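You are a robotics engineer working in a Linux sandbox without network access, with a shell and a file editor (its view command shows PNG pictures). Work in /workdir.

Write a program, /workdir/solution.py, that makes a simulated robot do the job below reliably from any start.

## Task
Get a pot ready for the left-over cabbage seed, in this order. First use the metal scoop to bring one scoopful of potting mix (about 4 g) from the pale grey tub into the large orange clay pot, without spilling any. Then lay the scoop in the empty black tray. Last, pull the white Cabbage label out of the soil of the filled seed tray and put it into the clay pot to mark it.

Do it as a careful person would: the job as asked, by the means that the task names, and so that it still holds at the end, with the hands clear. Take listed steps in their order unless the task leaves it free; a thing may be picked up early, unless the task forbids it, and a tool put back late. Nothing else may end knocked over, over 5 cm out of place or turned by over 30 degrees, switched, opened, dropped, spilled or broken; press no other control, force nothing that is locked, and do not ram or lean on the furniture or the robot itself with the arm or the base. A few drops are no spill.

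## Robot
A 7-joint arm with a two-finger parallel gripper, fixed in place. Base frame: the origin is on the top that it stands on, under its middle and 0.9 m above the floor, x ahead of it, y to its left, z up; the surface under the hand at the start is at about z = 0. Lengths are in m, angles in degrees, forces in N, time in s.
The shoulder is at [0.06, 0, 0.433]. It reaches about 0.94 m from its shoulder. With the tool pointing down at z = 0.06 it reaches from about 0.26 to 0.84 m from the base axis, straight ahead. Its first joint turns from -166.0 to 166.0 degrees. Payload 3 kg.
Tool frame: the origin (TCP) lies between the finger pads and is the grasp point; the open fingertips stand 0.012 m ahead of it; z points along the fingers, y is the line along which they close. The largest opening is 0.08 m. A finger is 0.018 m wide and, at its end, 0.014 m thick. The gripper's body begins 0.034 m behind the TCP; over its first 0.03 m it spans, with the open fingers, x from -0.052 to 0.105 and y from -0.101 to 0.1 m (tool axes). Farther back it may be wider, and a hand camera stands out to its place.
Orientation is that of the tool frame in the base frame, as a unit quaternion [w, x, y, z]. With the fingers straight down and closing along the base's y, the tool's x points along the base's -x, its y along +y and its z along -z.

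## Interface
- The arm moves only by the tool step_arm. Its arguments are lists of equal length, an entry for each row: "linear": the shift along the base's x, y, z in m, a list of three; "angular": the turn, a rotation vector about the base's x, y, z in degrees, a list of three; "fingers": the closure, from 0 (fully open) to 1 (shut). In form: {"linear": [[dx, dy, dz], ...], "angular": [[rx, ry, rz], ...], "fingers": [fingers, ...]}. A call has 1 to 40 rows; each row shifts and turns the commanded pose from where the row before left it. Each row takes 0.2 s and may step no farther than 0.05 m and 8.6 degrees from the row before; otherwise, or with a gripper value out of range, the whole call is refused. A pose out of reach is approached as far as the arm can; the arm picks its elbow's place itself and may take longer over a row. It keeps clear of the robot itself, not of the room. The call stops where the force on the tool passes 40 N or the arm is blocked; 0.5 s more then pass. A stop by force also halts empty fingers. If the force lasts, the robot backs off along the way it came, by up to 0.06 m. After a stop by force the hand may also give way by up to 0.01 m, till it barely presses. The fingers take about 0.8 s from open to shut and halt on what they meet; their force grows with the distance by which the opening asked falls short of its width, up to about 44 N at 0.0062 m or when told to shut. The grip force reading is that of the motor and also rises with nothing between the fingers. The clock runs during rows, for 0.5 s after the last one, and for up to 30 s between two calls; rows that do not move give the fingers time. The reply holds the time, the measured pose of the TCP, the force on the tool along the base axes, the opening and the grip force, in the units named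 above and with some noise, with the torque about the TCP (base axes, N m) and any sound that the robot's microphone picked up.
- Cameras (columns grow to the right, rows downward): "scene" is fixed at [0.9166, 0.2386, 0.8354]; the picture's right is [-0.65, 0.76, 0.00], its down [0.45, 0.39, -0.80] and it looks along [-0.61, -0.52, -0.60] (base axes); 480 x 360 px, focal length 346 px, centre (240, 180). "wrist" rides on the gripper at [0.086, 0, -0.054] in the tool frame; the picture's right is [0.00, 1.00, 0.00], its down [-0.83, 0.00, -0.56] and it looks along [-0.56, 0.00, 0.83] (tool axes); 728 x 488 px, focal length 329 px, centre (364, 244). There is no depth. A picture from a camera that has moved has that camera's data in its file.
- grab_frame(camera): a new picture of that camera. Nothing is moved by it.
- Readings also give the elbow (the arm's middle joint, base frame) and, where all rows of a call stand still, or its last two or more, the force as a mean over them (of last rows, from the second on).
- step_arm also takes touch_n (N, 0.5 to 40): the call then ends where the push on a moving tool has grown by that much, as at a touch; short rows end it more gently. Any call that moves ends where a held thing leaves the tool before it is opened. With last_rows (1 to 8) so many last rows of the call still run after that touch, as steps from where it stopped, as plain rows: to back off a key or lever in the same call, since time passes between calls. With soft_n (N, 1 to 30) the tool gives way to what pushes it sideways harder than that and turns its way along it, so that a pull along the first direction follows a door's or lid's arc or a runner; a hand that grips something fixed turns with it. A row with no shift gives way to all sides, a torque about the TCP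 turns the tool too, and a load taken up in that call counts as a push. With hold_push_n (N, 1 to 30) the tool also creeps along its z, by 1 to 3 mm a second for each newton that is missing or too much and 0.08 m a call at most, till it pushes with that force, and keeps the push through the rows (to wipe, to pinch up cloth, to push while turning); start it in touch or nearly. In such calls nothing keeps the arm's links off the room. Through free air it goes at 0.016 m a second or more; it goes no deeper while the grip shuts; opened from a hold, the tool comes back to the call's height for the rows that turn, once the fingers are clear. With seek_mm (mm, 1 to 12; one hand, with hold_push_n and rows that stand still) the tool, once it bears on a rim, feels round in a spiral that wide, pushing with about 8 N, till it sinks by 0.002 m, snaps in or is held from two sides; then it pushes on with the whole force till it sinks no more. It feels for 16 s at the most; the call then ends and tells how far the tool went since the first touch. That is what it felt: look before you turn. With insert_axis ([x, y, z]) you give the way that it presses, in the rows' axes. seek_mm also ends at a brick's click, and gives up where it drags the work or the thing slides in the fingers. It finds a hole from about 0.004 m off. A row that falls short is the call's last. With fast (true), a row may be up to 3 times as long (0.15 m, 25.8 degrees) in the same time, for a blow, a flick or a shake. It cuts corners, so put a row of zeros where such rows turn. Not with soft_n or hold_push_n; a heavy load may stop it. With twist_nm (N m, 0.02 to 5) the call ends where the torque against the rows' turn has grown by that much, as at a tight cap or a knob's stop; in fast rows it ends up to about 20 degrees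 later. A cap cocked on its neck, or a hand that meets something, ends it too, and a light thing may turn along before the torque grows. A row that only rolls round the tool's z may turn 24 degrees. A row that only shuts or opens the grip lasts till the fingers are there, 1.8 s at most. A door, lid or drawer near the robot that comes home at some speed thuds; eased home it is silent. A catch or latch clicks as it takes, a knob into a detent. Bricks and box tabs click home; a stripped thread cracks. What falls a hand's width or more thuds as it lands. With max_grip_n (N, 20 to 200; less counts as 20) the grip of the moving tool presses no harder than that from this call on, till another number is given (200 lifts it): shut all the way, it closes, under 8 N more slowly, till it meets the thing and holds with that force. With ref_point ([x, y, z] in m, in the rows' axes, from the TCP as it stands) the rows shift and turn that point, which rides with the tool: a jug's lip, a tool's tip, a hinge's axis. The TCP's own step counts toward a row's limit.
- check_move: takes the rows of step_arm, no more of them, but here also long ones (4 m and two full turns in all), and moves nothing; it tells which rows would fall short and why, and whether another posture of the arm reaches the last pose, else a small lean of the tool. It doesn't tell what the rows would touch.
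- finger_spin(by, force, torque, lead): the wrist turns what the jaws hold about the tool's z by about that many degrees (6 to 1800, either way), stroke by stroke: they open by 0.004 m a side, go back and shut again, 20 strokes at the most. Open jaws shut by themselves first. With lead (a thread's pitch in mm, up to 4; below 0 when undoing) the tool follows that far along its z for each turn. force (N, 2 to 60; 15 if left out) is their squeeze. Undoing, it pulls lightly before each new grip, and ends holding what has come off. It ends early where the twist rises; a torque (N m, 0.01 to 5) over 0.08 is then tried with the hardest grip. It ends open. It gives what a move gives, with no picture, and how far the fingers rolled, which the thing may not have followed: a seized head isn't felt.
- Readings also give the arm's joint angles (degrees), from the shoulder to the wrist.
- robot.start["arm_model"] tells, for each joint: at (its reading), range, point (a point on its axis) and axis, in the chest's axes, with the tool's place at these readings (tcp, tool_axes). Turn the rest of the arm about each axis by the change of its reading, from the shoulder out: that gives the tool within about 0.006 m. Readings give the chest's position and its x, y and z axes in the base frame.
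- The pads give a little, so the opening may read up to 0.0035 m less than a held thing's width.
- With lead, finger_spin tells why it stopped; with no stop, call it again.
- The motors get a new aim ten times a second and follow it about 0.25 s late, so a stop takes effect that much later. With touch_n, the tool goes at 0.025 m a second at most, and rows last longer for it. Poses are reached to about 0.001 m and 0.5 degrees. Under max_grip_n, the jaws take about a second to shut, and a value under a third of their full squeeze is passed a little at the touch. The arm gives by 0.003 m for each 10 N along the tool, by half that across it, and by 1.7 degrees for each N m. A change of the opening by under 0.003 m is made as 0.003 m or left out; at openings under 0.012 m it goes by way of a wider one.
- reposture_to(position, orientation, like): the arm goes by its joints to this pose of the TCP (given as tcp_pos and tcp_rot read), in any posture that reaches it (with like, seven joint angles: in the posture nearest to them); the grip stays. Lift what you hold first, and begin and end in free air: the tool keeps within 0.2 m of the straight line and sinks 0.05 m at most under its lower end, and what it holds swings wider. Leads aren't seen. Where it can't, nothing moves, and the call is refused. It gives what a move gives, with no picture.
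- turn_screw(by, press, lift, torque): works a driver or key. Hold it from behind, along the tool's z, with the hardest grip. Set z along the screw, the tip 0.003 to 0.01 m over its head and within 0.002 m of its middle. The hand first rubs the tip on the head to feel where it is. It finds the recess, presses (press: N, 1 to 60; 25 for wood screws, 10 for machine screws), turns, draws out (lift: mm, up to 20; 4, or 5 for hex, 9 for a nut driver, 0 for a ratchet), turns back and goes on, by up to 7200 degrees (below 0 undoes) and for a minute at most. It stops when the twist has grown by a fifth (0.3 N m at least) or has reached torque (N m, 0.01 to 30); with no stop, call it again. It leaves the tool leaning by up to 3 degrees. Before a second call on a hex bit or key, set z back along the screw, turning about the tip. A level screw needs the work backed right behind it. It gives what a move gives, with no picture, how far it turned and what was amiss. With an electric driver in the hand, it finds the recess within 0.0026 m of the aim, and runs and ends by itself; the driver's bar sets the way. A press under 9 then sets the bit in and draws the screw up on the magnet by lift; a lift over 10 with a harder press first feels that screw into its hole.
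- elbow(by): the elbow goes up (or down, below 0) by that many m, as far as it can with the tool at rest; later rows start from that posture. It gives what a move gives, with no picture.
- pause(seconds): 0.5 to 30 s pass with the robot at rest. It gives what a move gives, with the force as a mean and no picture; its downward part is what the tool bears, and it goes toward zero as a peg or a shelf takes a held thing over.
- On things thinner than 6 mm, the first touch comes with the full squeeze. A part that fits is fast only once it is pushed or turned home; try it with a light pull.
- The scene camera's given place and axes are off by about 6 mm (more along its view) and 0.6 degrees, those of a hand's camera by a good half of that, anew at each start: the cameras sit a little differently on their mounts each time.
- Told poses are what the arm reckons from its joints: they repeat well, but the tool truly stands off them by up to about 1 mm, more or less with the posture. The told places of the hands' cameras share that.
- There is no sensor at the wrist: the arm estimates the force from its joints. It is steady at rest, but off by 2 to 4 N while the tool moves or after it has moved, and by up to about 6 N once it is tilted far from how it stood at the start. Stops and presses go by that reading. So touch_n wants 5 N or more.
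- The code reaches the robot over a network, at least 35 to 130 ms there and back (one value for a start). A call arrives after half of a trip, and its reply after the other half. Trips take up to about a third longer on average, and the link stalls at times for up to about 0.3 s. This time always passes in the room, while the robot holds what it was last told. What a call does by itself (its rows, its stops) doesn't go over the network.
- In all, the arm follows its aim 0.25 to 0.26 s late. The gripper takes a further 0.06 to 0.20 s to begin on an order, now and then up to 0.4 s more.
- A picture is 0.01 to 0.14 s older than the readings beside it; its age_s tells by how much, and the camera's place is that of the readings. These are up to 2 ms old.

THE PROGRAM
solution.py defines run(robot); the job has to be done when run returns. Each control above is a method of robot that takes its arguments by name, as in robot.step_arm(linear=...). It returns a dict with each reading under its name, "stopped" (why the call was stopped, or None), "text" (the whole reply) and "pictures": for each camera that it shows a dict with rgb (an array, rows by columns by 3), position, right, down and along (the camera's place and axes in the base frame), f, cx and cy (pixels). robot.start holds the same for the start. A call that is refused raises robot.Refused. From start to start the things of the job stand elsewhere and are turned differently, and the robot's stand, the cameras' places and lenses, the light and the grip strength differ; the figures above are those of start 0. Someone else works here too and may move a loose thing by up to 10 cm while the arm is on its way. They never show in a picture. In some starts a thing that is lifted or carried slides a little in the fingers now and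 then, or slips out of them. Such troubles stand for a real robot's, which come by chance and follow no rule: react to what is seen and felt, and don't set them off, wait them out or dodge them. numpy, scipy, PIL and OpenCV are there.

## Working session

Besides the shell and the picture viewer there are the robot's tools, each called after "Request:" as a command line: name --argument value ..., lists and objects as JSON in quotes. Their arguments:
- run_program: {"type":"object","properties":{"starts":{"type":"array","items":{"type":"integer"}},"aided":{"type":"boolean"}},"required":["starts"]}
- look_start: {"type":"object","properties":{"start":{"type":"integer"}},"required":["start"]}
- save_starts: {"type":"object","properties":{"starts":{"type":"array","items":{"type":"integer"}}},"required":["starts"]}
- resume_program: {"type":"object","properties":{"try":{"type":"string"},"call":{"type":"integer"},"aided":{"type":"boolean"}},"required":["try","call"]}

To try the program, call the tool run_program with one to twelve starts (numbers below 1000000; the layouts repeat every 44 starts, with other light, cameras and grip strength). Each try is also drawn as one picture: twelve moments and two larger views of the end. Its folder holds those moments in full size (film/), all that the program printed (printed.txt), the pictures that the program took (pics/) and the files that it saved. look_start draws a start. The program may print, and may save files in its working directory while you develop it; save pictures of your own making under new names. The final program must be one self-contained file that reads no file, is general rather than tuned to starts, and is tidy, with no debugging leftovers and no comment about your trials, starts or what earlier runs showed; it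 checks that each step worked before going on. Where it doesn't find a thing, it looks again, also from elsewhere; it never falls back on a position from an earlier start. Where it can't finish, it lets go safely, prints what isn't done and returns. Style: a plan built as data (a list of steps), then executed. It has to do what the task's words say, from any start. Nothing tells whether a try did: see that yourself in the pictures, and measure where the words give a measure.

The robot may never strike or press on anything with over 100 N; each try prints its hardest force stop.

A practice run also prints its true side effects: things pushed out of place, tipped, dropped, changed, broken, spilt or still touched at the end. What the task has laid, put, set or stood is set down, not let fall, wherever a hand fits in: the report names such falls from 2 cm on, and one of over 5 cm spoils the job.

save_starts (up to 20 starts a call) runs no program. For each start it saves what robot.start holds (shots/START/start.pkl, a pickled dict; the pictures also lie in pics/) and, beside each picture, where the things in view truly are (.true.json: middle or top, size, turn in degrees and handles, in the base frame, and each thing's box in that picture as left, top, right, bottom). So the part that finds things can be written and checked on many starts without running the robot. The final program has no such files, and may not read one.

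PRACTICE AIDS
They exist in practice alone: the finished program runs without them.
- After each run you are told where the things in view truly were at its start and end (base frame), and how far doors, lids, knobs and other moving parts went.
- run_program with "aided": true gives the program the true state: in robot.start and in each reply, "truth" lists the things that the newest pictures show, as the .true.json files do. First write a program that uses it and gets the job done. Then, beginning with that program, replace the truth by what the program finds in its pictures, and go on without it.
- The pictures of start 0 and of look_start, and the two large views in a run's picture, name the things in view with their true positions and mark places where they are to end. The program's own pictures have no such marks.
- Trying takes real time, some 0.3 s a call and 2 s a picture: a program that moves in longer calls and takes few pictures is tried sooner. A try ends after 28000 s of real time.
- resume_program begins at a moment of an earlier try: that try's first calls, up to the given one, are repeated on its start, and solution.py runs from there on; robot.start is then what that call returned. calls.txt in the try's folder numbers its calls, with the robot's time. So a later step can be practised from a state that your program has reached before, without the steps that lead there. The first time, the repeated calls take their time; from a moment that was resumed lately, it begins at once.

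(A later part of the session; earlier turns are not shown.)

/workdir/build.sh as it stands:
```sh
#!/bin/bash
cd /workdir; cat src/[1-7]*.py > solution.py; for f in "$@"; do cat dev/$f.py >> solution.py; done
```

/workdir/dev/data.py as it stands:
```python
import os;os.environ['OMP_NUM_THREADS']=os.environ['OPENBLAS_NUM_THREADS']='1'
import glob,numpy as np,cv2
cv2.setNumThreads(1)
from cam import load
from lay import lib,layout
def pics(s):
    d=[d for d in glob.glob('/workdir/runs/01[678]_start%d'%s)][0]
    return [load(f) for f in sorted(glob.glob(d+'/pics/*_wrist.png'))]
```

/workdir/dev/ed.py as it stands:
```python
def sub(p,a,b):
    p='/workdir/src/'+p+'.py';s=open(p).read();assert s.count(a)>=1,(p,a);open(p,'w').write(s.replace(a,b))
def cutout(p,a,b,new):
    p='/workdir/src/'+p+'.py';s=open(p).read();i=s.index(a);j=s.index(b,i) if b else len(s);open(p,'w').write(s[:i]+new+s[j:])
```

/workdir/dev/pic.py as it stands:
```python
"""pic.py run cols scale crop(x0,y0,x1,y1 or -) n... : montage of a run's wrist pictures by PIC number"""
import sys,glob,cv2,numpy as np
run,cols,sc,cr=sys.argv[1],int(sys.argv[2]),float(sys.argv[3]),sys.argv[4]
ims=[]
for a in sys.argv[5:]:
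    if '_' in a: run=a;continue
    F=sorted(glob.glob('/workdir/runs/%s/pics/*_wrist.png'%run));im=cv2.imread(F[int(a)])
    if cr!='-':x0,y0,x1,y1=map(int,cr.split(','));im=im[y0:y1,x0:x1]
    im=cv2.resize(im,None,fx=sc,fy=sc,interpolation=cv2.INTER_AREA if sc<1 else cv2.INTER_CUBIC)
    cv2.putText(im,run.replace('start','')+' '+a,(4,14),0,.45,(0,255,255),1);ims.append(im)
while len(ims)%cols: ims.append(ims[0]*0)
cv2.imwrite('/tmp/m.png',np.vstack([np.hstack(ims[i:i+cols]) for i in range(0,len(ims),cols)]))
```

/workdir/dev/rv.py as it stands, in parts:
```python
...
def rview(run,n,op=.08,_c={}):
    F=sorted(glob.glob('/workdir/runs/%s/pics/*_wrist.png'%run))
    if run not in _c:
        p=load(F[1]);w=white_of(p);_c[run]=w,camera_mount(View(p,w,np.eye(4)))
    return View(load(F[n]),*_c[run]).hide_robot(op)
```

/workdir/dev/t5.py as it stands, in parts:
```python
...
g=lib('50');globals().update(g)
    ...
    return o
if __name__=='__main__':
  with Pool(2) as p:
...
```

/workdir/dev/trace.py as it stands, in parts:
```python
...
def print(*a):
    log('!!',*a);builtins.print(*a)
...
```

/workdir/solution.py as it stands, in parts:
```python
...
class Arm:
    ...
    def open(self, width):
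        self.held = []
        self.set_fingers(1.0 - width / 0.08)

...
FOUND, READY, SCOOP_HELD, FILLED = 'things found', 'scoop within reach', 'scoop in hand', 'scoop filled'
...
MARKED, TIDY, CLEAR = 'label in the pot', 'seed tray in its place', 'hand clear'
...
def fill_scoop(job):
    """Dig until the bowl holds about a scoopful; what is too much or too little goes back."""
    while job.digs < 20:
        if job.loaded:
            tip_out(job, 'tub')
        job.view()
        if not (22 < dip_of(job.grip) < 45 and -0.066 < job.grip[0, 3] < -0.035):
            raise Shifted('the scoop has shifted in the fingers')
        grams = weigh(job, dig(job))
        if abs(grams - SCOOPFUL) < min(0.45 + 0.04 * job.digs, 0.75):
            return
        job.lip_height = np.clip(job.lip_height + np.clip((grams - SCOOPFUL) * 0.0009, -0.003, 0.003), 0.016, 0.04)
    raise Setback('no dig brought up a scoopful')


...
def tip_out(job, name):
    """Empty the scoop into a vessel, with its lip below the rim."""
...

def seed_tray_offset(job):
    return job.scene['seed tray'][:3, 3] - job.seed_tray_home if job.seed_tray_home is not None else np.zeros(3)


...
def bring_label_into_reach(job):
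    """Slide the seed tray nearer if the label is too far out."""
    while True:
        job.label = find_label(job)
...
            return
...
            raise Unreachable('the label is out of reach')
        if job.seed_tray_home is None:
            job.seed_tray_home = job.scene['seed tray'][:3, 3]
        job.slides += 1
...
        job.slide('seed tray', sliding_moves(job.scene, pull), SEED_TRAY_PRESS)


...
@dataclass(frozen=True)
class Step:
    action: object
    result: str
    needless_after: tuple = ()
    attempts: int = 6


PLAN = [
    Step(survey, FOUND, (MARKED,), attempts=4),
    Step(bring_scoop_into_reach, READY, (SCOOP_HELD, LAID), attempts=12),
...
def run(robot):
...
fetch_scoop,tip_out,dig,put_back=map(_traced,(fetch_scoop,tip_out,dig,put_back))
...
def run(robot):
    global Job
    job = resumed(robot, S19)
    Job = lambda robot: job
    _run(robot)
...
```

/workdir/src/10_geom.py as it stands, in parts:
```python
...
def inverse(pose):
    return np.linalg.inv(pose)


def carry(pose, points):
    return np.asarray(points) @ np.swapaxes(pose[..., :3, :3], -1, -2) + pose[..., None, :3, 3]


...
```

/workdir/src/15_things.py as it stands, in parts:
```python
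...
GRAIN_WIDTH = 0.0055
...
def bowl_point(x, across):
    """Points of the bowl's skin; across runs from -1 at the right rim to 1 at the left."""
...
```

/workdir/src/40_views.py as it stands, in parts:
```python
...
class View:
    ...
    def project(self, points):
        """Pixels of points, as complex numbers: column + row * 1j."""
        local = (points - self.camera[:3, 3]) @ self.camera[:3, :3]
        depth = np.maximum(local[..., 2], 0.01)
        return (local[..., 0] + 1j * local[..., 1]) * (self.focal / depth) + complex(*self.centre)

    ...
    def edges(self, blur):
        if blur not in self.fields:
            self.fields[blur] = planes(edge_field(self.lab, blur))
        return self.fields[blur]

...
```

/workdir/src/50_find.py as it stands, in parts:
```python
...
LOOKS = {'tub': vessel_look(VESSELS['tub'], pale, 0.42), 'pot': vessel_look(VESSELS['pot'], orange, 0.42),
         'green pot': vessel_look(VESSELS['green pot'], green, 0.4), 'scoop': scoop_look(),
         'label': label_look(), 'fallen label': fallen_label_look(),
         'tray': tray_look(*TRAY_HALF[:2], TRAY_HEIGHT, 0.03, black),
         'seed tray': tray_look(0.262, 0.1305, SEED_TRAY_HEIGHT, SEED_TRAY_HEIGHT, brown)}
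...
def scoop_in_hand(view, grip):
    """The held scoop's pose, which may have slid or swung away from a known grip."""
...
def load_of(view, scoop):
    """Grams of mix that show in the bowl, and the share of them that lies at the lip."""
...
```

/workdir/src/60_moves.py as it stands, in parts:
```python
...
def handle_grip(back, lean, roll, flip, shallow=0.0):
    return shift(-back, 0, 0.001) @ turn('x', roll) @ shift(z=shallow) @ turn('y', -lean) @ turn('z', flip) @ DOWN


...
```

```bash
cd /workdir/dev; cat > /tmp/e.py <<'E'
import sys; sys.path.insert(0,'/workdir/dev')
from ed import *
sub('70_job','''        if job.loaded:
            tip_out(job, 'tub')
    with suppress''','''        if job.loaded and 'tub' in job.scene:
            tip_out(job, 'tub')
    with suppress''')
sub('70_job','Step(survey, FOUND, (MARKED,), attempts=4)','Step(survey, FOUND, (TIDY,), attempts=4)')
sub('70_job','''class Step:
''','''class Step:
    """An action and the fact that it brings about. The first step whose fact is missing is the next to run."""
''')
sub('70_job','''def seed_tray_offset(job):
    return job.scene['seed tray'][:3, 3] - job.seed_tray_home if job.seed_tray_home is not None else np.zeros(3)
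''','''def seed_tray_offset(job):
    return job.scene['seed tray'][:3, 3] - job.seed_tray_home if job.slides else np.zeros(3)
''')
sub('70_job','        if job.seed_tray_home is None:\n','        if not job.slides:\n')
E
python3 /tmp/e.py; cd ..; ./build.sh; awk 'length>120{print FNR": "length}' solution.py; python3 -c "import solution"; sed -n '/^def find_label/,$p' solution.py; grep -n 'open(\|log(\|pickle\|import' solution.py | grep -v 'arm.open\|def open'
```

```text
def find_label(job):
    """Find the label, which stands in the soil or, after a slip, may lie on it."""
    views = job.find('seed tray')
    tray = job.scene['seed tray']
    ends = carry(tray, [(x, 0, SEED_TRAY_HEIGHT) for x in (-0.17, 0.17)])
    ends = sorted(ends, key=lambda end: -np.linalg.norm(end - SHOULDER))
    for end, swing in product(ends, (-25, 25, 70)):
        views += job.look_at(end, swing, 0.2, 0.3)
        if job.locate('label', views, tray, TRAY_HALF[:2] + 0.01, seen=1.2):
            middle = job.scene['label'][:3, 3] - [0, 0, 0.025]
            close = [view for swing in (0, -45, 45) for view in job.look_at(middle, swing, 0.17, 0.17)]
            if job.locate('label', close, shift(*middle[:2]), (0.03, 0.03), seen=1.5):
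                job.scene['label'] = fitted(LOOKS['label'], job.scene['label'], close,
                                            (0.002, 0.002, 0.003, 2, 2, 5), count=400).pose
                return 'label'
        if job.locate('fallen label', views, tray, TRAY_HALF[:2] + 0.03, seen=1.5):
            return 'fallen label'
    raise Setback('the label is not to be seen')


def seed_tray_offset(job):
    return job.scene['seed tray'][:3, 3] - job.seed_tray_home if job.slides else np.zeros(3)


def label_moves(job):
    return pulling_moves(job.scene, job.label, 4 if job.jams else 9.5)


def bring_label_into_reach(job):
    """Slide the seed tray nearer if the label is too far out."""
    while True:
        job.label = find_label(job)
        if len(label_moves(job).possible(job.scene, job.arm.joints, 900)[0]):
            return
        if np.linalg.norm(seed_tray_offset(job)) > 0.11 or job.slides == 6:
            raise Unreachable('the label is out of reach')
        if not job.slides:
            job.seed_tray_home = job.scene['seed tray'][:3, 3]
        job.slides += 1
        pull = 0.04 * unit(heading(SHOULDER - job.scene[job.label][:3, 3]))
        job.slide('seed tray', sliding_moves(job.scene, pull), SEED_TRAY_PRESS)


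def pull_label(job):
    job.facts.discard(LABEL_READY)
    moves = label_moves(job)
    keys = moves[job.travel(moves)]
    job.confirm(job.label)
    if job.label == 'label':
        job.arm.open(0.026)
        job.reach_down(keys[1:])
        job.pinch(job.label, 0.0003, 0.004)
    else:
        job.arm.open(0.04)
        job.touch_down(keys[1:])
        job.pinch(job.label, 0.0222, 0.026, closure=0.74)
    job.facts.add(LABEL_HELD)
    if job.arm.move(keys[:1], 0.008, touch_n=8 + 5 * job.jams):
        job.jams += 1
        job.set_down([job.arm.aim, keys[-1]], job.arm.opening + 0.022)
        raise Setback('the label is wedged in the soil')
    job.arm.move(lifted(keys[0], 0.02))


def put_label_in_pot(job):
    opening = job.arm.opening + 0.013
    keys = job.lined_up('pot', planting_moves(job.scene, job.grip, opening))
    job.reach_down(keys[1:2])
    keys = job.checked('pot', keys)
    job.set_down(keys[2:], opening)
    job.arm.move(keys[:1], 0.02)
    job.arm.open(0.08)
    if label_shows_in(job.view(), job.scene['pot']):
        return
    for swing in (0, 90, -90):
        views = job.look_at(job.scene['pot'][:3, 3], swing, 0.1, 0.36)
        if any(label_shows_in(view, job.scene['pot']) for view in views):
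            return
    raise Setback('the label does not show in the pot')


def restore_seed_tray(job):
    """Slide the seed tray back if it was drawn nearer."""
    if np.linalg.norm(seed_tray_offset(job)) > 0.02:
        job.slide('seed tray', sliding_moves(job.scene, -seed_tray_offset(job)), SEED_TRAY_PRESS)
        job.arm.open(0.08)
        job.find('seed tray')
    if np.linalg.norm(seed_tray_offset(job)) > 0.02:
        raise Setback('the seed tray is not back in its place')


def move_clear(job):
    job.rise()


def put_back(job):
    """Set the held thing down where it was taken."""
    keys = lifted(job.taken_at, 0.13, 0.014, 0.001)
    job.travel(Moves(np.array(keys)[:, None], gap=0.001))
    job.set_down(keys[1:], job.arm.opening + 0.022)
    job.arm.move(keys[:1], 0.02)


def recover(job, trouble):
    """After a setback: be rid of a grip that is lost or of no use, and make room."""
    if job.holding and not job.arm.held:
        job.release(0.044)
    if job.holding == 'scoop' and (isinstance(trouble, (Unreachable, Shifted)) or SCOOP_HELD not in job.facts):
        let_go(job)
    job.rise()


def let_go(job):
    """Give up with an empty hand."""
    with suppress(Setback):
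        if job.loaded and 'tub' in job.scene:
            tip_out(job, 'tub')
    with suppress(Setback):
        if job.arm.held:
            put_back(job)
    if job.arm.held:
        job.arm.move(lifted(job.arm.aim, -job.arm.aim[2, 3]), 0.002, touch_n=7)
        job.release(job.arm.opening + 0.022)
    job.rise()


# ---------------------------------------------------------------- the plan

@dataclass(frozen=True)
class Step:
    """An action and the fact that it brings about. The first step whose fact is missing is the next to run."""
    action: object
    result: str
    needless_after: tuple = ()
    attempts: int = 6


PLAN = [
    Step(survey, FOUND, (TIDY,), attempts=4),
    Step(bring_scoop_into_reach, READY, (SCOOP_HELD, LAID), attempts=12),
    Step(take_scoop, SCOOP_HELD, (LAID,), attempts=12),
    Step(fill_scoop, FILLED, (POURED,), attempts=12),
    Step(pour_into_pot, POURED),
    Step(lay_scoop, LAID),
    Step(bring_label_into_reach, LABEL_READY, (LABEL_HELD, MARKED), attempts=8),
    Step(pull_label, LABEL_HELD, (MARKED,), attempts=8),
    Step(put_label_in_pot, MARKED, attempts=8),
    Step(restore_seed_tray, TIDY, attempts=4),
    Step(move_clear, CLEAR),
]


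def open_steps(job):
    return [step for step in PLAN if not job.facts & {step.result, *step.needless_after}]


def run(robot):
    job, tried = Job(robot), Counter()
    while steps := open_steps(job):
        step = steps[0]
        if tried[step] == step.attempts:
            with suppress(Setback, robot.Refused):
                let_go(job)
            print('Not done:', ', '.join(step.result for step in steps))
            return
        tried[step] += 1
        try:
            step.action(job)
            job.facts.add(step.result)
        except (Setback, robot.Refused) as trouble:
            print(f'{step.action.__name__}: {trouble}')
            with suppress(Setback, robot.Refused):
                recover(job, trouble)
    print('Done.')


6:from collections import Counter
7:from contextlib import suppress
8:from dataclasses import dataclass, field, replace
9:from itertools import product
11:import cv2
12:import numpy as np
13:from scipy.spatial import ConvexHull
14:from scipy.spatial.transform import Rotation
```

```bash
cd /workdir; python3 - <<'E'
p='src/70_job.py';s=open(p).read().rstrip('\n')+'\n';open(p,'w').write(s)
E
./build.sh; cp solution.py /workdir/dev/final_v1.py; tail -3 solution.py; md5sum solution.py
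```

```text
            with suppress(Setback, robot.Refused):
                recover(job, trouble)
    print('Done.')
381b7670edebbb4abe3f7c90f19f058c  solution.py
```

Request:
run_program --starts '[32,33,34,35,36,37,38,39,40,41,42,43]'

```text
start 32: the program ran to its end; ended at 307 s after 214 calls; force stops 0; side effects: none; picture: runs/034_start32/film.png
truly, at the start (base frame, m): potting scoop middle [0.301, 0.162, 0.021], turned -10.0 degrees; potting mix tub middle [0.557, 0.223, 0.056], turned 155.0 degrees; clay plant pot middle [0.826, 0.248, 0.07], turned -107.0 degrees; spare flat middle [0.6, -0.06, 0.029], turned 0.0 degrees; cabbage label middle [0.662, 0.635, 0.09], turned 9.0 degrees
truly, at the end (base frame, m): potting scoop middle [0.512, -0.064, 0.025], turned 0.0 degrees; potting mix tub middle [0.557, 0.223, 0.056], turned 155.0 degrees; clay plant pot middle [0.826, 0.248, 0.07], turned -107.0 degrees; spare flat middle [0.6, -0.06, 0.029], turned 0.0 degrees; cabbage label middle [0.819, 0.252, 0.031], turned 86.0 degrees; green plant pot middle [0.95, 0.05, 0.044], turned 0.0 degrees
truly, parts that move: wand valve turns from 0 (shut) to 90 (open) degrees: -0 at the start, -0 to -0 on the way, -0 at the end
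Done.

start 33: the program ran to its end; ended at 443 s after 300 calls; force stops 0; side effects: none; picture: runs/034_start33/film.png
truly, at the start (base frame, m): potting scoop middle [0.279, 0.222, 0.021], turned -149.0 degrees; potting mix tub middle [0.53, 0.219, 0.056], turned -6.0 degrees; clay plant pot middle [0.827, 0.173, 0.07], turned -122.0 degrees; spare flat middle [0.55, -0.11, 0.029], turned 0.0 degrees; cabbage label middle [0.612, 0.585, 0.09], turned 9.0 degrees; cabbage cell insert middle [0.385, 0.502, 0.043], turned 9.0 degrees; cabbage seed tray middle [0.385, 0.502, 0.029], turned 9.0 degrees
truly, at the end (base frame, m): potting scoop middle [0.511, -0.113, 0.025], turned 0.0 degrees; potting mix tub middle [0.531, 0.219, 0.056], turned -6.0 degrees; clay plant pot middle [0.827, 0.173, 0.07], turned -122.0 degrees; spare flat middle [0.55, -0.11, 0.029], turned 0.0 degrees; cabbage label middle [0.837, 0.196, 0.043], turned 65.0 degrees; green plant pot middle [0.9, 0.0, 0.044], turned 0.0 degrees; watering wand middle [1.089, 0.163, 0.058], turned 0.0 degrees
truly, parts that move: wand valve turns from 0 (shut) to 90 (open) degrees: -0 at the start, -0 to -0 on the way, -0 at the end
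bring_scoop_into_reach: the scoop was not where it had been
fill_scoop: mix is left in the scoop
Done.

start 34: the program ran to its end; ended at 904 s after 641 calls; force stops 0; side effects: none; picture: runs/034_start34/film.png
truly, at the start (base frame, m): potting scoop middle [0.124, -0.232, 0.021], turned -179.0 degrees; potting mix tub middle [0.227, -0.458, 0.056], turned 174.0 degrees; clay plant pot middle [0.275, -0.673, 0.07], turned 113.0 degrees; spare flat middle [-0.01, -0.55, 0.029], turned -90.0 degrees; cabbage label middle [0.685, -0.612, 0.09], turned -81.0 degrees
truly, at the end (base frame, m): potting scoop middle [0.021, -0.465, 0.025], turned -106.0 degrees; potting mix tub middle [0.228, -0.462, 0.056], turned 174.0 degrees; clay plant pot middle [0.275, -0.673, 0.07], turned 113.0 degrees; spare flat middle [-0.01, -0.55, 0.029], turned -90.0 degrees; cabbage label middle [0.277, -0.673, 0.034], turned 38.0 degrees
take_scoop: something was in the way of the hand
Done.

start 35: the program ran to its end; ended at 340 s after 218 calls; force stops 0; side effects: none; picture: runs/034_start35/film.png
truly, at the start (base frame, m): potting scoop middle [0.293, 0.156, 0.021], turned -89.0 degrees; potting mix tub middle [0.539, 0.171, 0.056], turned -169.0 degrees; clay plant pot middle [0.77, 0.173, 0.07], turned 150.0 degrees; spare flat middle [0.55, -0.11, 0.029], turned 0.0 degrees
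truly, at the end (base frame, m): potting scoop middle [0.27, 0.231, 0.023], turned -30.0 degrees; potting mix tub middle [0.54, 0.171, 0.056], turned -169.0 degrees; clay plant pot middle [0.77, 0.173, 0.07], turned 150.0 degrees; spare flat middle [0.55, -0.11, 0.029], turned 0.0 degrees; cabbage cell insert middle [0.385, 0.502, 0.043], turned 9.0 degrees; cabbage seed tray middle [0.385, 0.502, 0.029], turned 9.0 degrees
bring_scoop_into_reach: the scoop was not where it had been
pour_into_pot: mix is left in the scoop
pour_into_pot: mix is left in the scoop
pour_into_pot: mix is left in the scoop
pour_into_pot: mix is left in the scoop
pour_into_pot: mix is left in the scoop
pour_into_pot: mix is left in the scoop
Not done: mix in the pot, scoop in the tray, label within reach, label in hand, label in the pot, seed tray in its place, hand clear

start 36: the program ran to its end; ended at 698 s after 510 calls; force stops 0; side effects: none; picture: runs/034_start36/film.png
truly, at the start (base frame, m): potting scoop middle [0.239, 0.071, 0.021], turned -74.0 degrees; potting mix tub middle [0.587, -0.168, 0.056], turned -43.0 degrees; clay plant pot middle [0.749, -0.375, 0.07], turned -124.0 degrees; spare flat middle [0.382, -0.396, 0.029], turned -45.0 degrees; cabbage label middle [0.917, 0.053, 0.09], turned -36.0 degrees; cabbage cell insert middle [0.698, 0.154, 0.043], turned -36.0 degrees
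truly, at the end (base frame, m): potting scoop middle [0.323, -0.34, 0.025], turned -45.0 degrees; potting mix tub middle [0.587, -0.168, 0.056], turned -43.0 degrees; clay plant pot middle [0.749, -0.375, 0.07], turned -124.0 degrees; spare flat middle [0.382, -0.396, 0.029], turned -45.0 degrees; cabbage label middle [0.749, -0.374, 0.037], turned 108.0 degrees; green plant pot middle [0.707, -0.565, 0.044], turned -45.0 degrees
truly, parts that move: wand valve turns from 0 (shut) to 90 (open) degrees: -0 at the start, -0 to -0 on the way, -0 at the end
Done.

start 37: the program ran to its end; ended at 330 s after 221 calls; force stops 0; side effects: none; picture: runs/034_start37/film.png
truly, at the start (base frame, m): potting scoop middle [0.295, 0.095, 0.021], turned -26.0 degrees; potting mix tub middle [0.4, -0.145, 0.056], turned 40.0 degrees; clay plant pot middle [0.728, -0.364, 0.07], turned 62.0 degrees; spare flat middle [0.346, -0.431, 0.029], turned -45.0 degrees; cabbage label middle [0.882, 0.017, 0.09], turned -36.0 degrees
truly, at the end (base frame, m): potting scoop middle [0.273, -0.366, 0.025], turned -45.0 degrees; potting mix tub middle [0.399, -0.145, 0.056], turned 39.0 degrees; clay plant pot middle [0.728, -0.364, 0.07], turned 62.0 degrees; spare flat middle [0.346, -0.431, 0.029], turned -45.0 degrees; cabbage label middle [0.732, -0.364, 0.034], turned 65.0 degrees; green plant pot middle [0.672, -0.601, 0.044], turned -45.0 degrees
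truly, parts that move: wand valve turns from 0 (shut) to 90 (open) degrees: -0 at the start, -0 to -0 on the way, -0 at the end
bring_scoop_into_reach: the scoop was not where it had been
Done.

start 38: the program ran to its end; ended at 306 s after 212 calls; force stops 0; side effects: none; picture: runs/034_start38/film.png
truly, at the start (base frame, m): potting scoop middle [0.344, 0.125, 0.021], turned 32.0 degrees; potting mix tub middle [0.509, -0.087, 0.056], turned -44.0 degrees; clay plant pot middle [0.757, -0.295, 0.07], turned -81.0 degrees; spare flat middle [0.382, -0.325, 0.029], turned -45.0 degrees; cabbage label middle [0.917, 0.123, 0.09], turned -36.0 degrees
truly, at the end (base frame, m): potting scoop middle [0.343, -0.297, 0.025], turned -45.0 degrees; potting mix tub middle [0.509, -0.088, 0.056], turned -44.0 degrees; clay plant pot middle [0.757, -0.295, 0.07], turned -81.0 degrees; spare flat middle [0.382, -0.325, 0.029], turned -45.0 degrees; cabbage label middle [0.754, -0.292, 0.029], turned 80.0 degrees; green plant pot middle [0.707, -0.495, 0.044], turned -45.0 degrees
truly, parts that move: wand valve turns from 0 (shut) to 90 (open) degrees: -0 at the start, -0 to -0 on the way, -0 at the end
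pour_into_pot: mix is left in the scoop
Done.

start 39: the program ran to its end; ended at 445 s after 318 calls; force stops 0; side effects: none; picture: runs/034_start39/film.png
truly, at the start (base frame, m): potting scoop middle [0.3, 0.245, 0.021], turned 100.0 degrees; potting mix tub middle [0.474, 0.202, 0.056], turned 119.0 degrees; clay plant pot middle [0.787, 0.22, 0.07], turned -60.0 degrees; spare flat middle [0.5, -0.06, 0.029], turned 0.0 degrees; cabbage label middle [0.562, 0.635, 0.09], turned 9.0 degrees
truly, at the end (base frame, m): potting scoop middle [0.408, -0.058, 0.025], turned -15.0 degrees; potting mix tub middle [0.467, 0.21, 0.056], turned 118.0 degrees; clay plant pot middle [0.787, 0.22, 0.07], turned -60.0 degrees; spare flat middle [0.503, -0.054, 0.029], turned 0.0 degrees; cabbage label middle [0.808, 0.219, 0.047], turned -2.0 degrees; green plant pot middle [0.85, 0.05, 0.044], turned 0.0 degrees; watering wand middle [1.039, 0.213, 0.058], turned 0.0 degrees
truly, parts that move: wand valve turns from 0 (shut) to 90 (open) degrees: -0 at the start, -0 to -0 on the way, -0 at the end
bring_scoop_into_reach: the scoop was not where it had been
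Done.

start 40: the program ran to its end; ended at 401 s after 316 calls; force stops 0; side effects: none; picture: runs/034_start40/film.png
truly, at the start (base frame, m): potting scoop middle [0.358, 0.002, 0.021], turned -109.0 degrees; potting mix tub middle [0.378, -0.467, 0.056], turned 24.0 degrees; clay plant pot middle [0.452, -0.76, 0.07], turned -113.0 degrees; spare flat middle [0.09, -0.45, 0.029], turned -90.0 degrees; cabbage label middle [0.785, -0.512, 0.09], turned -81.0 degrees
truly, at the end (base frame, m): potting scoop middle [0.092, -0.409, 0.025], turned -90.0 degrees; potting mix tub middle [0.375, -0.468, 0.056], turned 24.0 degrees; clay plant pot middle [0.452, -0.76, 0.07], turned -113.0 degrees; spare flat middle [0.09, -0.45, 0.029], turned -90.0 degrees; cabbage label middle [0.458, -0.781, 0.046], turned -72.0 degrees; cabbage cell insert middle [0.704, -0.285, 0.043], turned -80.0 degrees
truly, parts that move: wand valve turns from 0 (shut) to 90 (open) degrees: -0 at the start, -0 to -0 on the way, -0 at the end
pull_label: the label is wedged in the soil
pull_label: the label is wedged in the soil
Done.

start 41: the program ran to its end; ended at 593 s after 393 calls; force stops 0; side effects: none; picture: runs/034_start41/film.png
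truly, at the start (base frame, m): potting scoop middle [0.25, 0.13, 0.021], turned -172.0 degrees; potting mix tub middle [0.454, -0.002, 0.056], turned -1.0 degrees; clay plant pot middle [0.724, -0.244, 0.07], turned -69.0 degrees; spare flat middle [0.382, -0.325, 0.029], turned -45.0 degrees; cabbage label middle [0.917, 0.123, 0.09], turned -36.0 degrees
truly, at the end (base frame, m): potting scoop middle [0.35, -0.306, 0.025], turned -46.0 degrees; potting mix tub middle [0.454, -0.003, 0.056], turned -1.0 degrees; clay plant pot middle [0.724, -0.244, 0.07], turned -69.0 degrees; spare flat middle [0.382, -0.325, 0.029], turned -45.0 degrees; cabbage label middle [0.726, -0.24, 0.029], turned 104.0 degrees; green plant pot middle [0.707, -0.495, 0.044], turned -45.0 degrees
truly, parts that move: wand valve turns from 0 (shut) to 90 (open) degrees: -0 at the start, -0 to -0 on the way, -0 at the end
Done.

start 42: the program ran to its end; ended at 648 s after 472 calls; force stops 0; side effects: none; picture: runs/034_start42/film.png
truly, at the start (base frame, m): potting scoop middle [0.218, -0.037, 0.021], turned 92.0 degrees; potting mix tub middle [0.303, -0.36, 0.056], turned 25.0 degrees; clay plant pot middle [0.332, -0.709, 0.07], turned 62.0 degrees; spare flat middle [0.04, -0.5, 0.029], turned -90.0 degrees; cabbage label middle [0.735, -0.562, 0.09], turned -81.0 degrees
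truly, at the end (base frame, m): potting scoop middle [0.053, -0.423, 0.025], turned -91.0 degrees; potting mix tub middle [0.303, -0.36, 0.056], turned 25.0 degrees; clay plant pot middle [0.332, -0.709, 0.07], turned 62.0 degrees; spare flat middle [0.04, -0.5, 0.029], turned -90.0 degrees; cabbage label middle [0.332, -0.705, 0.034], turned 34.0 degrees; cabbage cell insert middle [0.655, -0.338, 0.043], turned -81.0 degrees
truly, parts that move: wand valve turns from 0 (shut) to 90 (open) degrees: -0 at the start, -0 to -0 on the way, -0 at the end
pull_label: the label is wedged in the soil
Done.

start 43: the program ran to its end; ended at 233 s after 162 calls; force stops 0; side effects: none; picture: runs/034_start43/film.png
truly, at the start (base frame, m): potting scoop middle [0.201, 0.207, 0.021], turned -10.0 degrees; potting mix tub middle [0.426, 0.081, 0.056], turned 122.0 degrees; clay plant pot middle [0.827, -0.313, 0.07], turned 1.0 degrees; spare flat middle [0.382, -0.325, 0.029], turned -45.0 degrees; cabbage label middle [0.917, 0.123, 0.09], turned -36.0 degrees
truly, at the end (base frame, m): potting scoop middle [0.345, -0.294, 0.025], turned -45.0 degrees; potting mix tub middle [0.426, 0.081, 0.056], turned 122.0 degrees; clay plant pot middle [0.827, -0.313, 0.07], turned 1.0 degrees; spare flat middle [0.382, -0.325, 0.029], turned -45.0 degrees; green plant pot middle [0.707, -0.495, 0.044], turned -45.0 degrees; watering wand middle [0.956, -0.513, 0.058], turned -45.0 degrees
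truly, parts that move: wand valve turns from 0 (shut) to 90 (open) degrees: -0 at the start, -0 to -0 on the way, -0 at the end
Done.
```

```bash
cd /workdir; for s in 33 35 38; do ls runs/034_start$s/pics/*_wrist.png | wc -l; done; python3 dev/pic.py 034_start35 4 0.55 - -20 -19 -18 -17 -16 -15 -14 -13 -12 -9 -6 -1
```

```text
66
48
46
```

View /tmp/m.png

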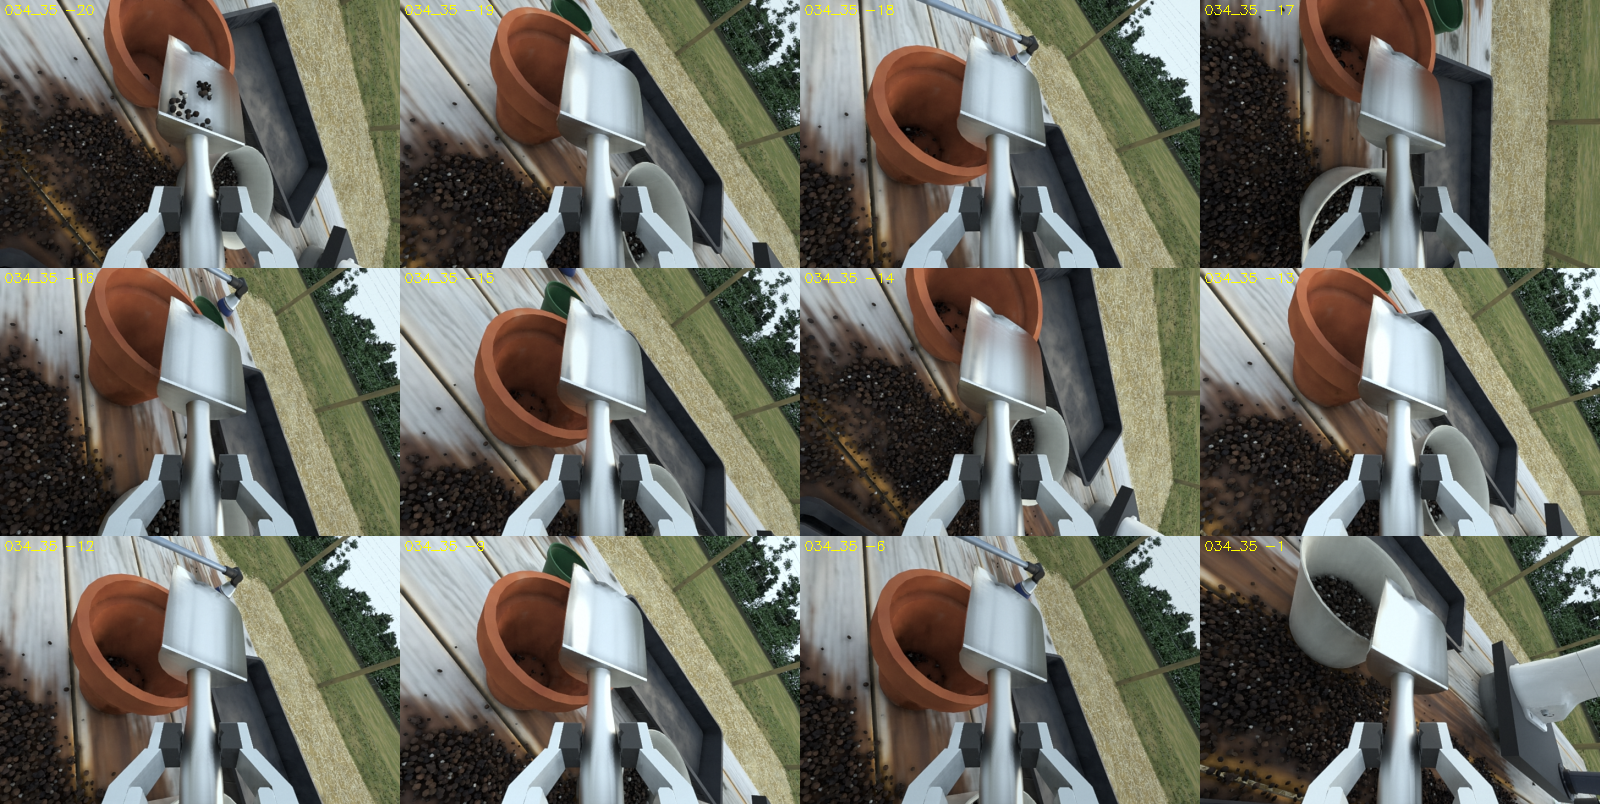

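```bash
cd /workdir; cat dev/rv.py; ls runs/034_start35/pics | head -5; cat runs/034_start35/pics/$(ls runs/034_start35/pics | grep wrist.json | tail -1)
```

```text
from t5 import *
def rview(run,n,op=.08,_c={}):
    F=sorted(glob.glob('/workdir/runs/%s/pics/*_wrist.png'%run))
    if run not in _c:
        p=load(F[1]);w=white_of(p);_c[run]=w,camera_mount(View(p,w,np.eye(4)))
    return View(load(F[n]),*_c[run]).hide_robot(op)
000_scene.json
000_scene.png
000_wrist.json
000_wrist.png
001_wrist.json
{"position": [0.5486, 0.3637, 0.2373], "right": [-0.7005, -0.2483, 0.6691], "down": [-0.5779, 0.7475, -0.3276], "along": [-0.4188, -0.6162, -0.667], "f": 329.3, "cx": 364.0, "cy": 244.0, "age_s": 0.031}
```

```bash
cd /workdir/dev; head -20 t5.py; cat > t29.py <<'E'
from rv import *
import sys
def show(run,n,roll):
    v=rview(run,n,.021)
    fits=[scoop_in_hand(v,handle_grip(.05,57,r,180)) for r in roll]
    f=max(fits,key=lambda f:f.edge);g=inverse(f.pose)@v.tool
    im=cv2.resize(v.rgb[:,:,::-1],None,fx=3,fy=3,interpolation=cv2.INTER_CUBIC)
    x=np.arange(0,.126,.004)
    P=np.vstack([bowl_point(x,a) for a in(-.7,.7)]+[bowl_point(.1255,np.linspace(-.7,.7,12))])+[0,0,GRAIN_WIDTH/2]
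    for p in v.project(carry(f.pose,P)):cv2.circle(im,(int(p.real*3+1),int(p.imag*3+1)),1,(0,0,255),-1)
    for p in v.project(carry(f.pose,LOOKS['scoop'].edges[:38,:3])):cv2.circle(im,(int(p.real*3+1),int(p.imag*3+1)),1,(0,255,0),-1)
    im=im[30:900,780:1440].copy();im=cv2.resize(im,None,fx=.6,fy=.6,interpolation=cv2.INTER_AREA)
    t='%s %d e%.2f roll %.0f %.2fg'%(run[-2:],n,f.edge,np.degrees(np.arctan(g[2,1]/g[1,1])),load_of(v,f.pose)[0]);print(t)
    cv2.putText(im,t,(4,14),0,.5,(0,255,255),1);return im
if __name__=='__main__':
    ims=[show(sys.argv[1],int(n),(-22,0,22)) for n in sys.argv[2:]]
    while len(ims)%4:ims.append(ims[0]*0)
    cv2.imwrite('/tmp/m.png',np.vstack([np.hstack(ims[i:i+4]) for i in range(0,len(ims),4)]))
E
python3 t29.py 034_start35 -24 -23 -22 -20 -19 -16 -13 -1
```

```text
from data import *
import sys,time
from multiprocessing import Pool
g=lib('50');globals().update(g)
def views(s,P=None):
    P=P or pics(s);w=white_of(P[0]);m=camera_mount(View(P[0],w,np.eye(4)));return [View(p,w,m).hide_robot(.08) for p in P]
def err(p,T,sym=360):
    T=shift(*T) if T.shape==(3,) else T
    d=inverse(shift(*T[:3,3])@turn('z',heading(T[:3,0])))@p
    return '%5.1f %5.1f %5.1f'%(d[0,3]*1e3,d[1,3]*1e3,(heading(d[:3,0])+sym/2)%sym-sym/2)
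def draw(v,look,pose,im=None,col=(0,255,0),z=1):
    im=cv2.resize(v.rgb[...,::-1].astype('u1'),None,fx=z,fy=z,interpolation=cv2.INTER_CUBIC) if im is None else im
    pl=carry(pose,look.edges[:,:3]);p=v.project(pl);n=(v.project(pl+look.edges[:,3:6]@pose[:3,:3].T*.001)-p)*1j;n/=abs(n)+1e-9
    p=p+n*look.edges[:,6]*v.focal/((pl-v.camera[:3,3])@v.camera[:3,2])
    for q in p:cv2.circle(im,(int(((q.real+.5)*z-.5)*16),int(((q.imag+.5)*z-.5)*16)),16,col,-1,cv2.LINE_AA,4)
    return im
def cut(im,p,z,h=200):
    im=np.pad(im,((h,h),(h,h),(0,0)));x,y=int(np.clip(p.real*z,0,im.shape[1]-2*h)),int(np.clip(p.imag*z,0,im.shape[0]-2*h));return im[y:y+2*h,x:x+2*h]
def sheet(ims,cols,out='/tmp/m.png'):
    ims=list(ims)Traceback (most recent call last):
  File "/workdir/dev/t29.py", line 16, in <module>
    ims=[show(sys.argv[1],int(n),(-22,0,22)) for n in sys.argv[2:]]
         ~~~~^^^^^^^^^^^^^^^^^^^^^^^^^^^^^^^
  File "/workdir/dev/t29.py", line 5, in show
    fits=[scoop_in_hand(v,handle_grip(.05,57,r,180)) for r in roll]
                          ^^^^^^^^^^^
NameError: name 'handle_grip' is not defined
```

View /tmp/m.png

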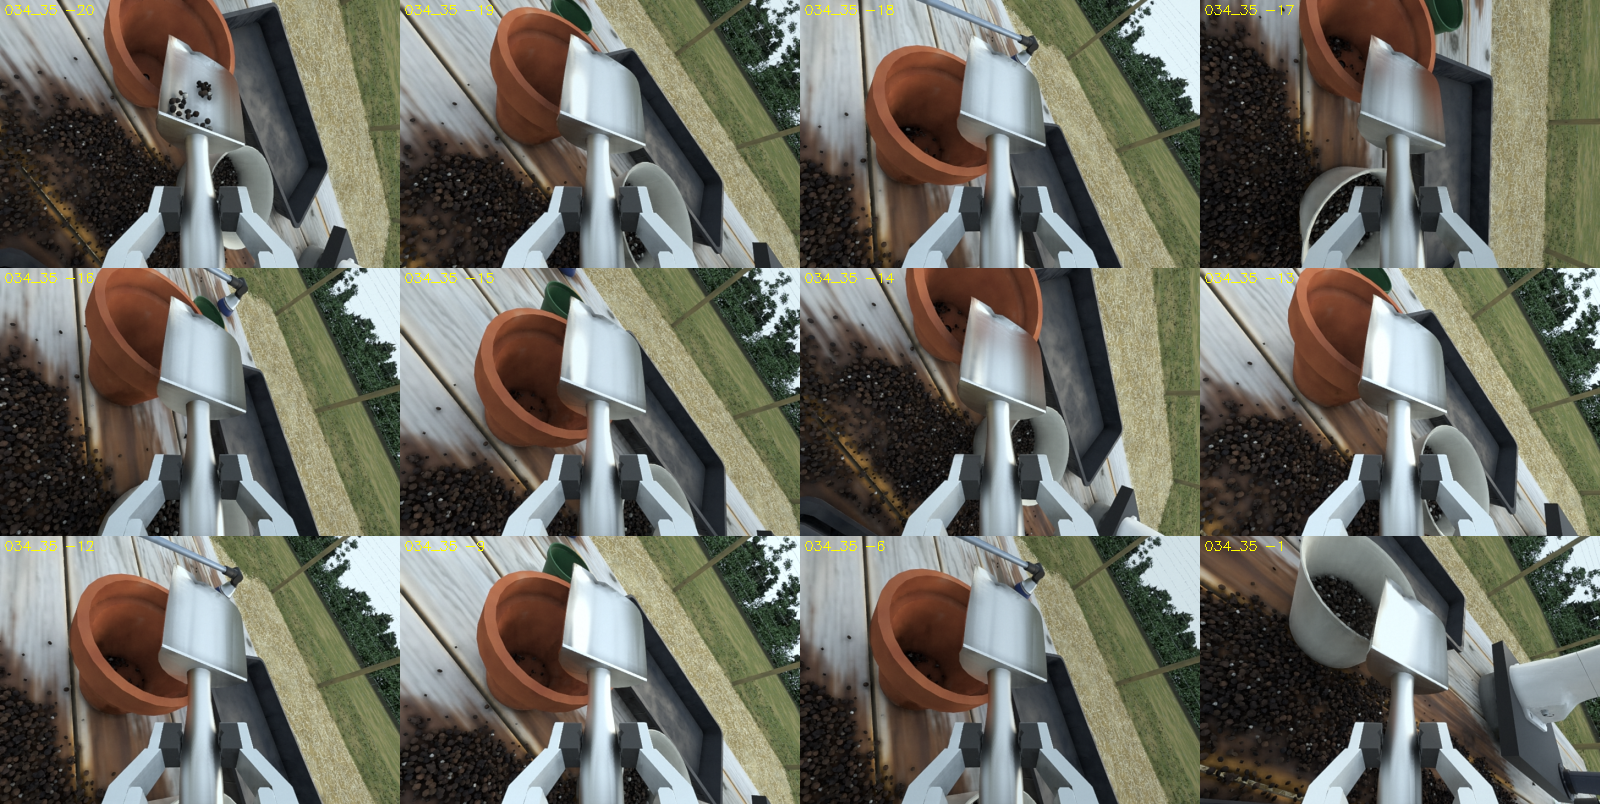

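```bash
cd /workdir/dev; sed -i 's/^import sys$/import sys\nglobals().update(lib("60"))/' t29.py; python3 t29.py 034_start35 -24 -23 -22 -20 -19 -16 -13 -1
```

```text
35 -24 e0.79 roll -23 3.65g
35 -23 e0.78 roll -23 3.54g
35 -22 e0.67 roll -26 3.04g
35 -20 e0.43 roll -25 2.78g
35 -19 e0.44 roll 3 1.52g
35 -16 e0.42 roll -34 3.29g
35 -13 e0.49 roll -44 2.90g
35 -1 e0.32 roll -35 1.80g
```

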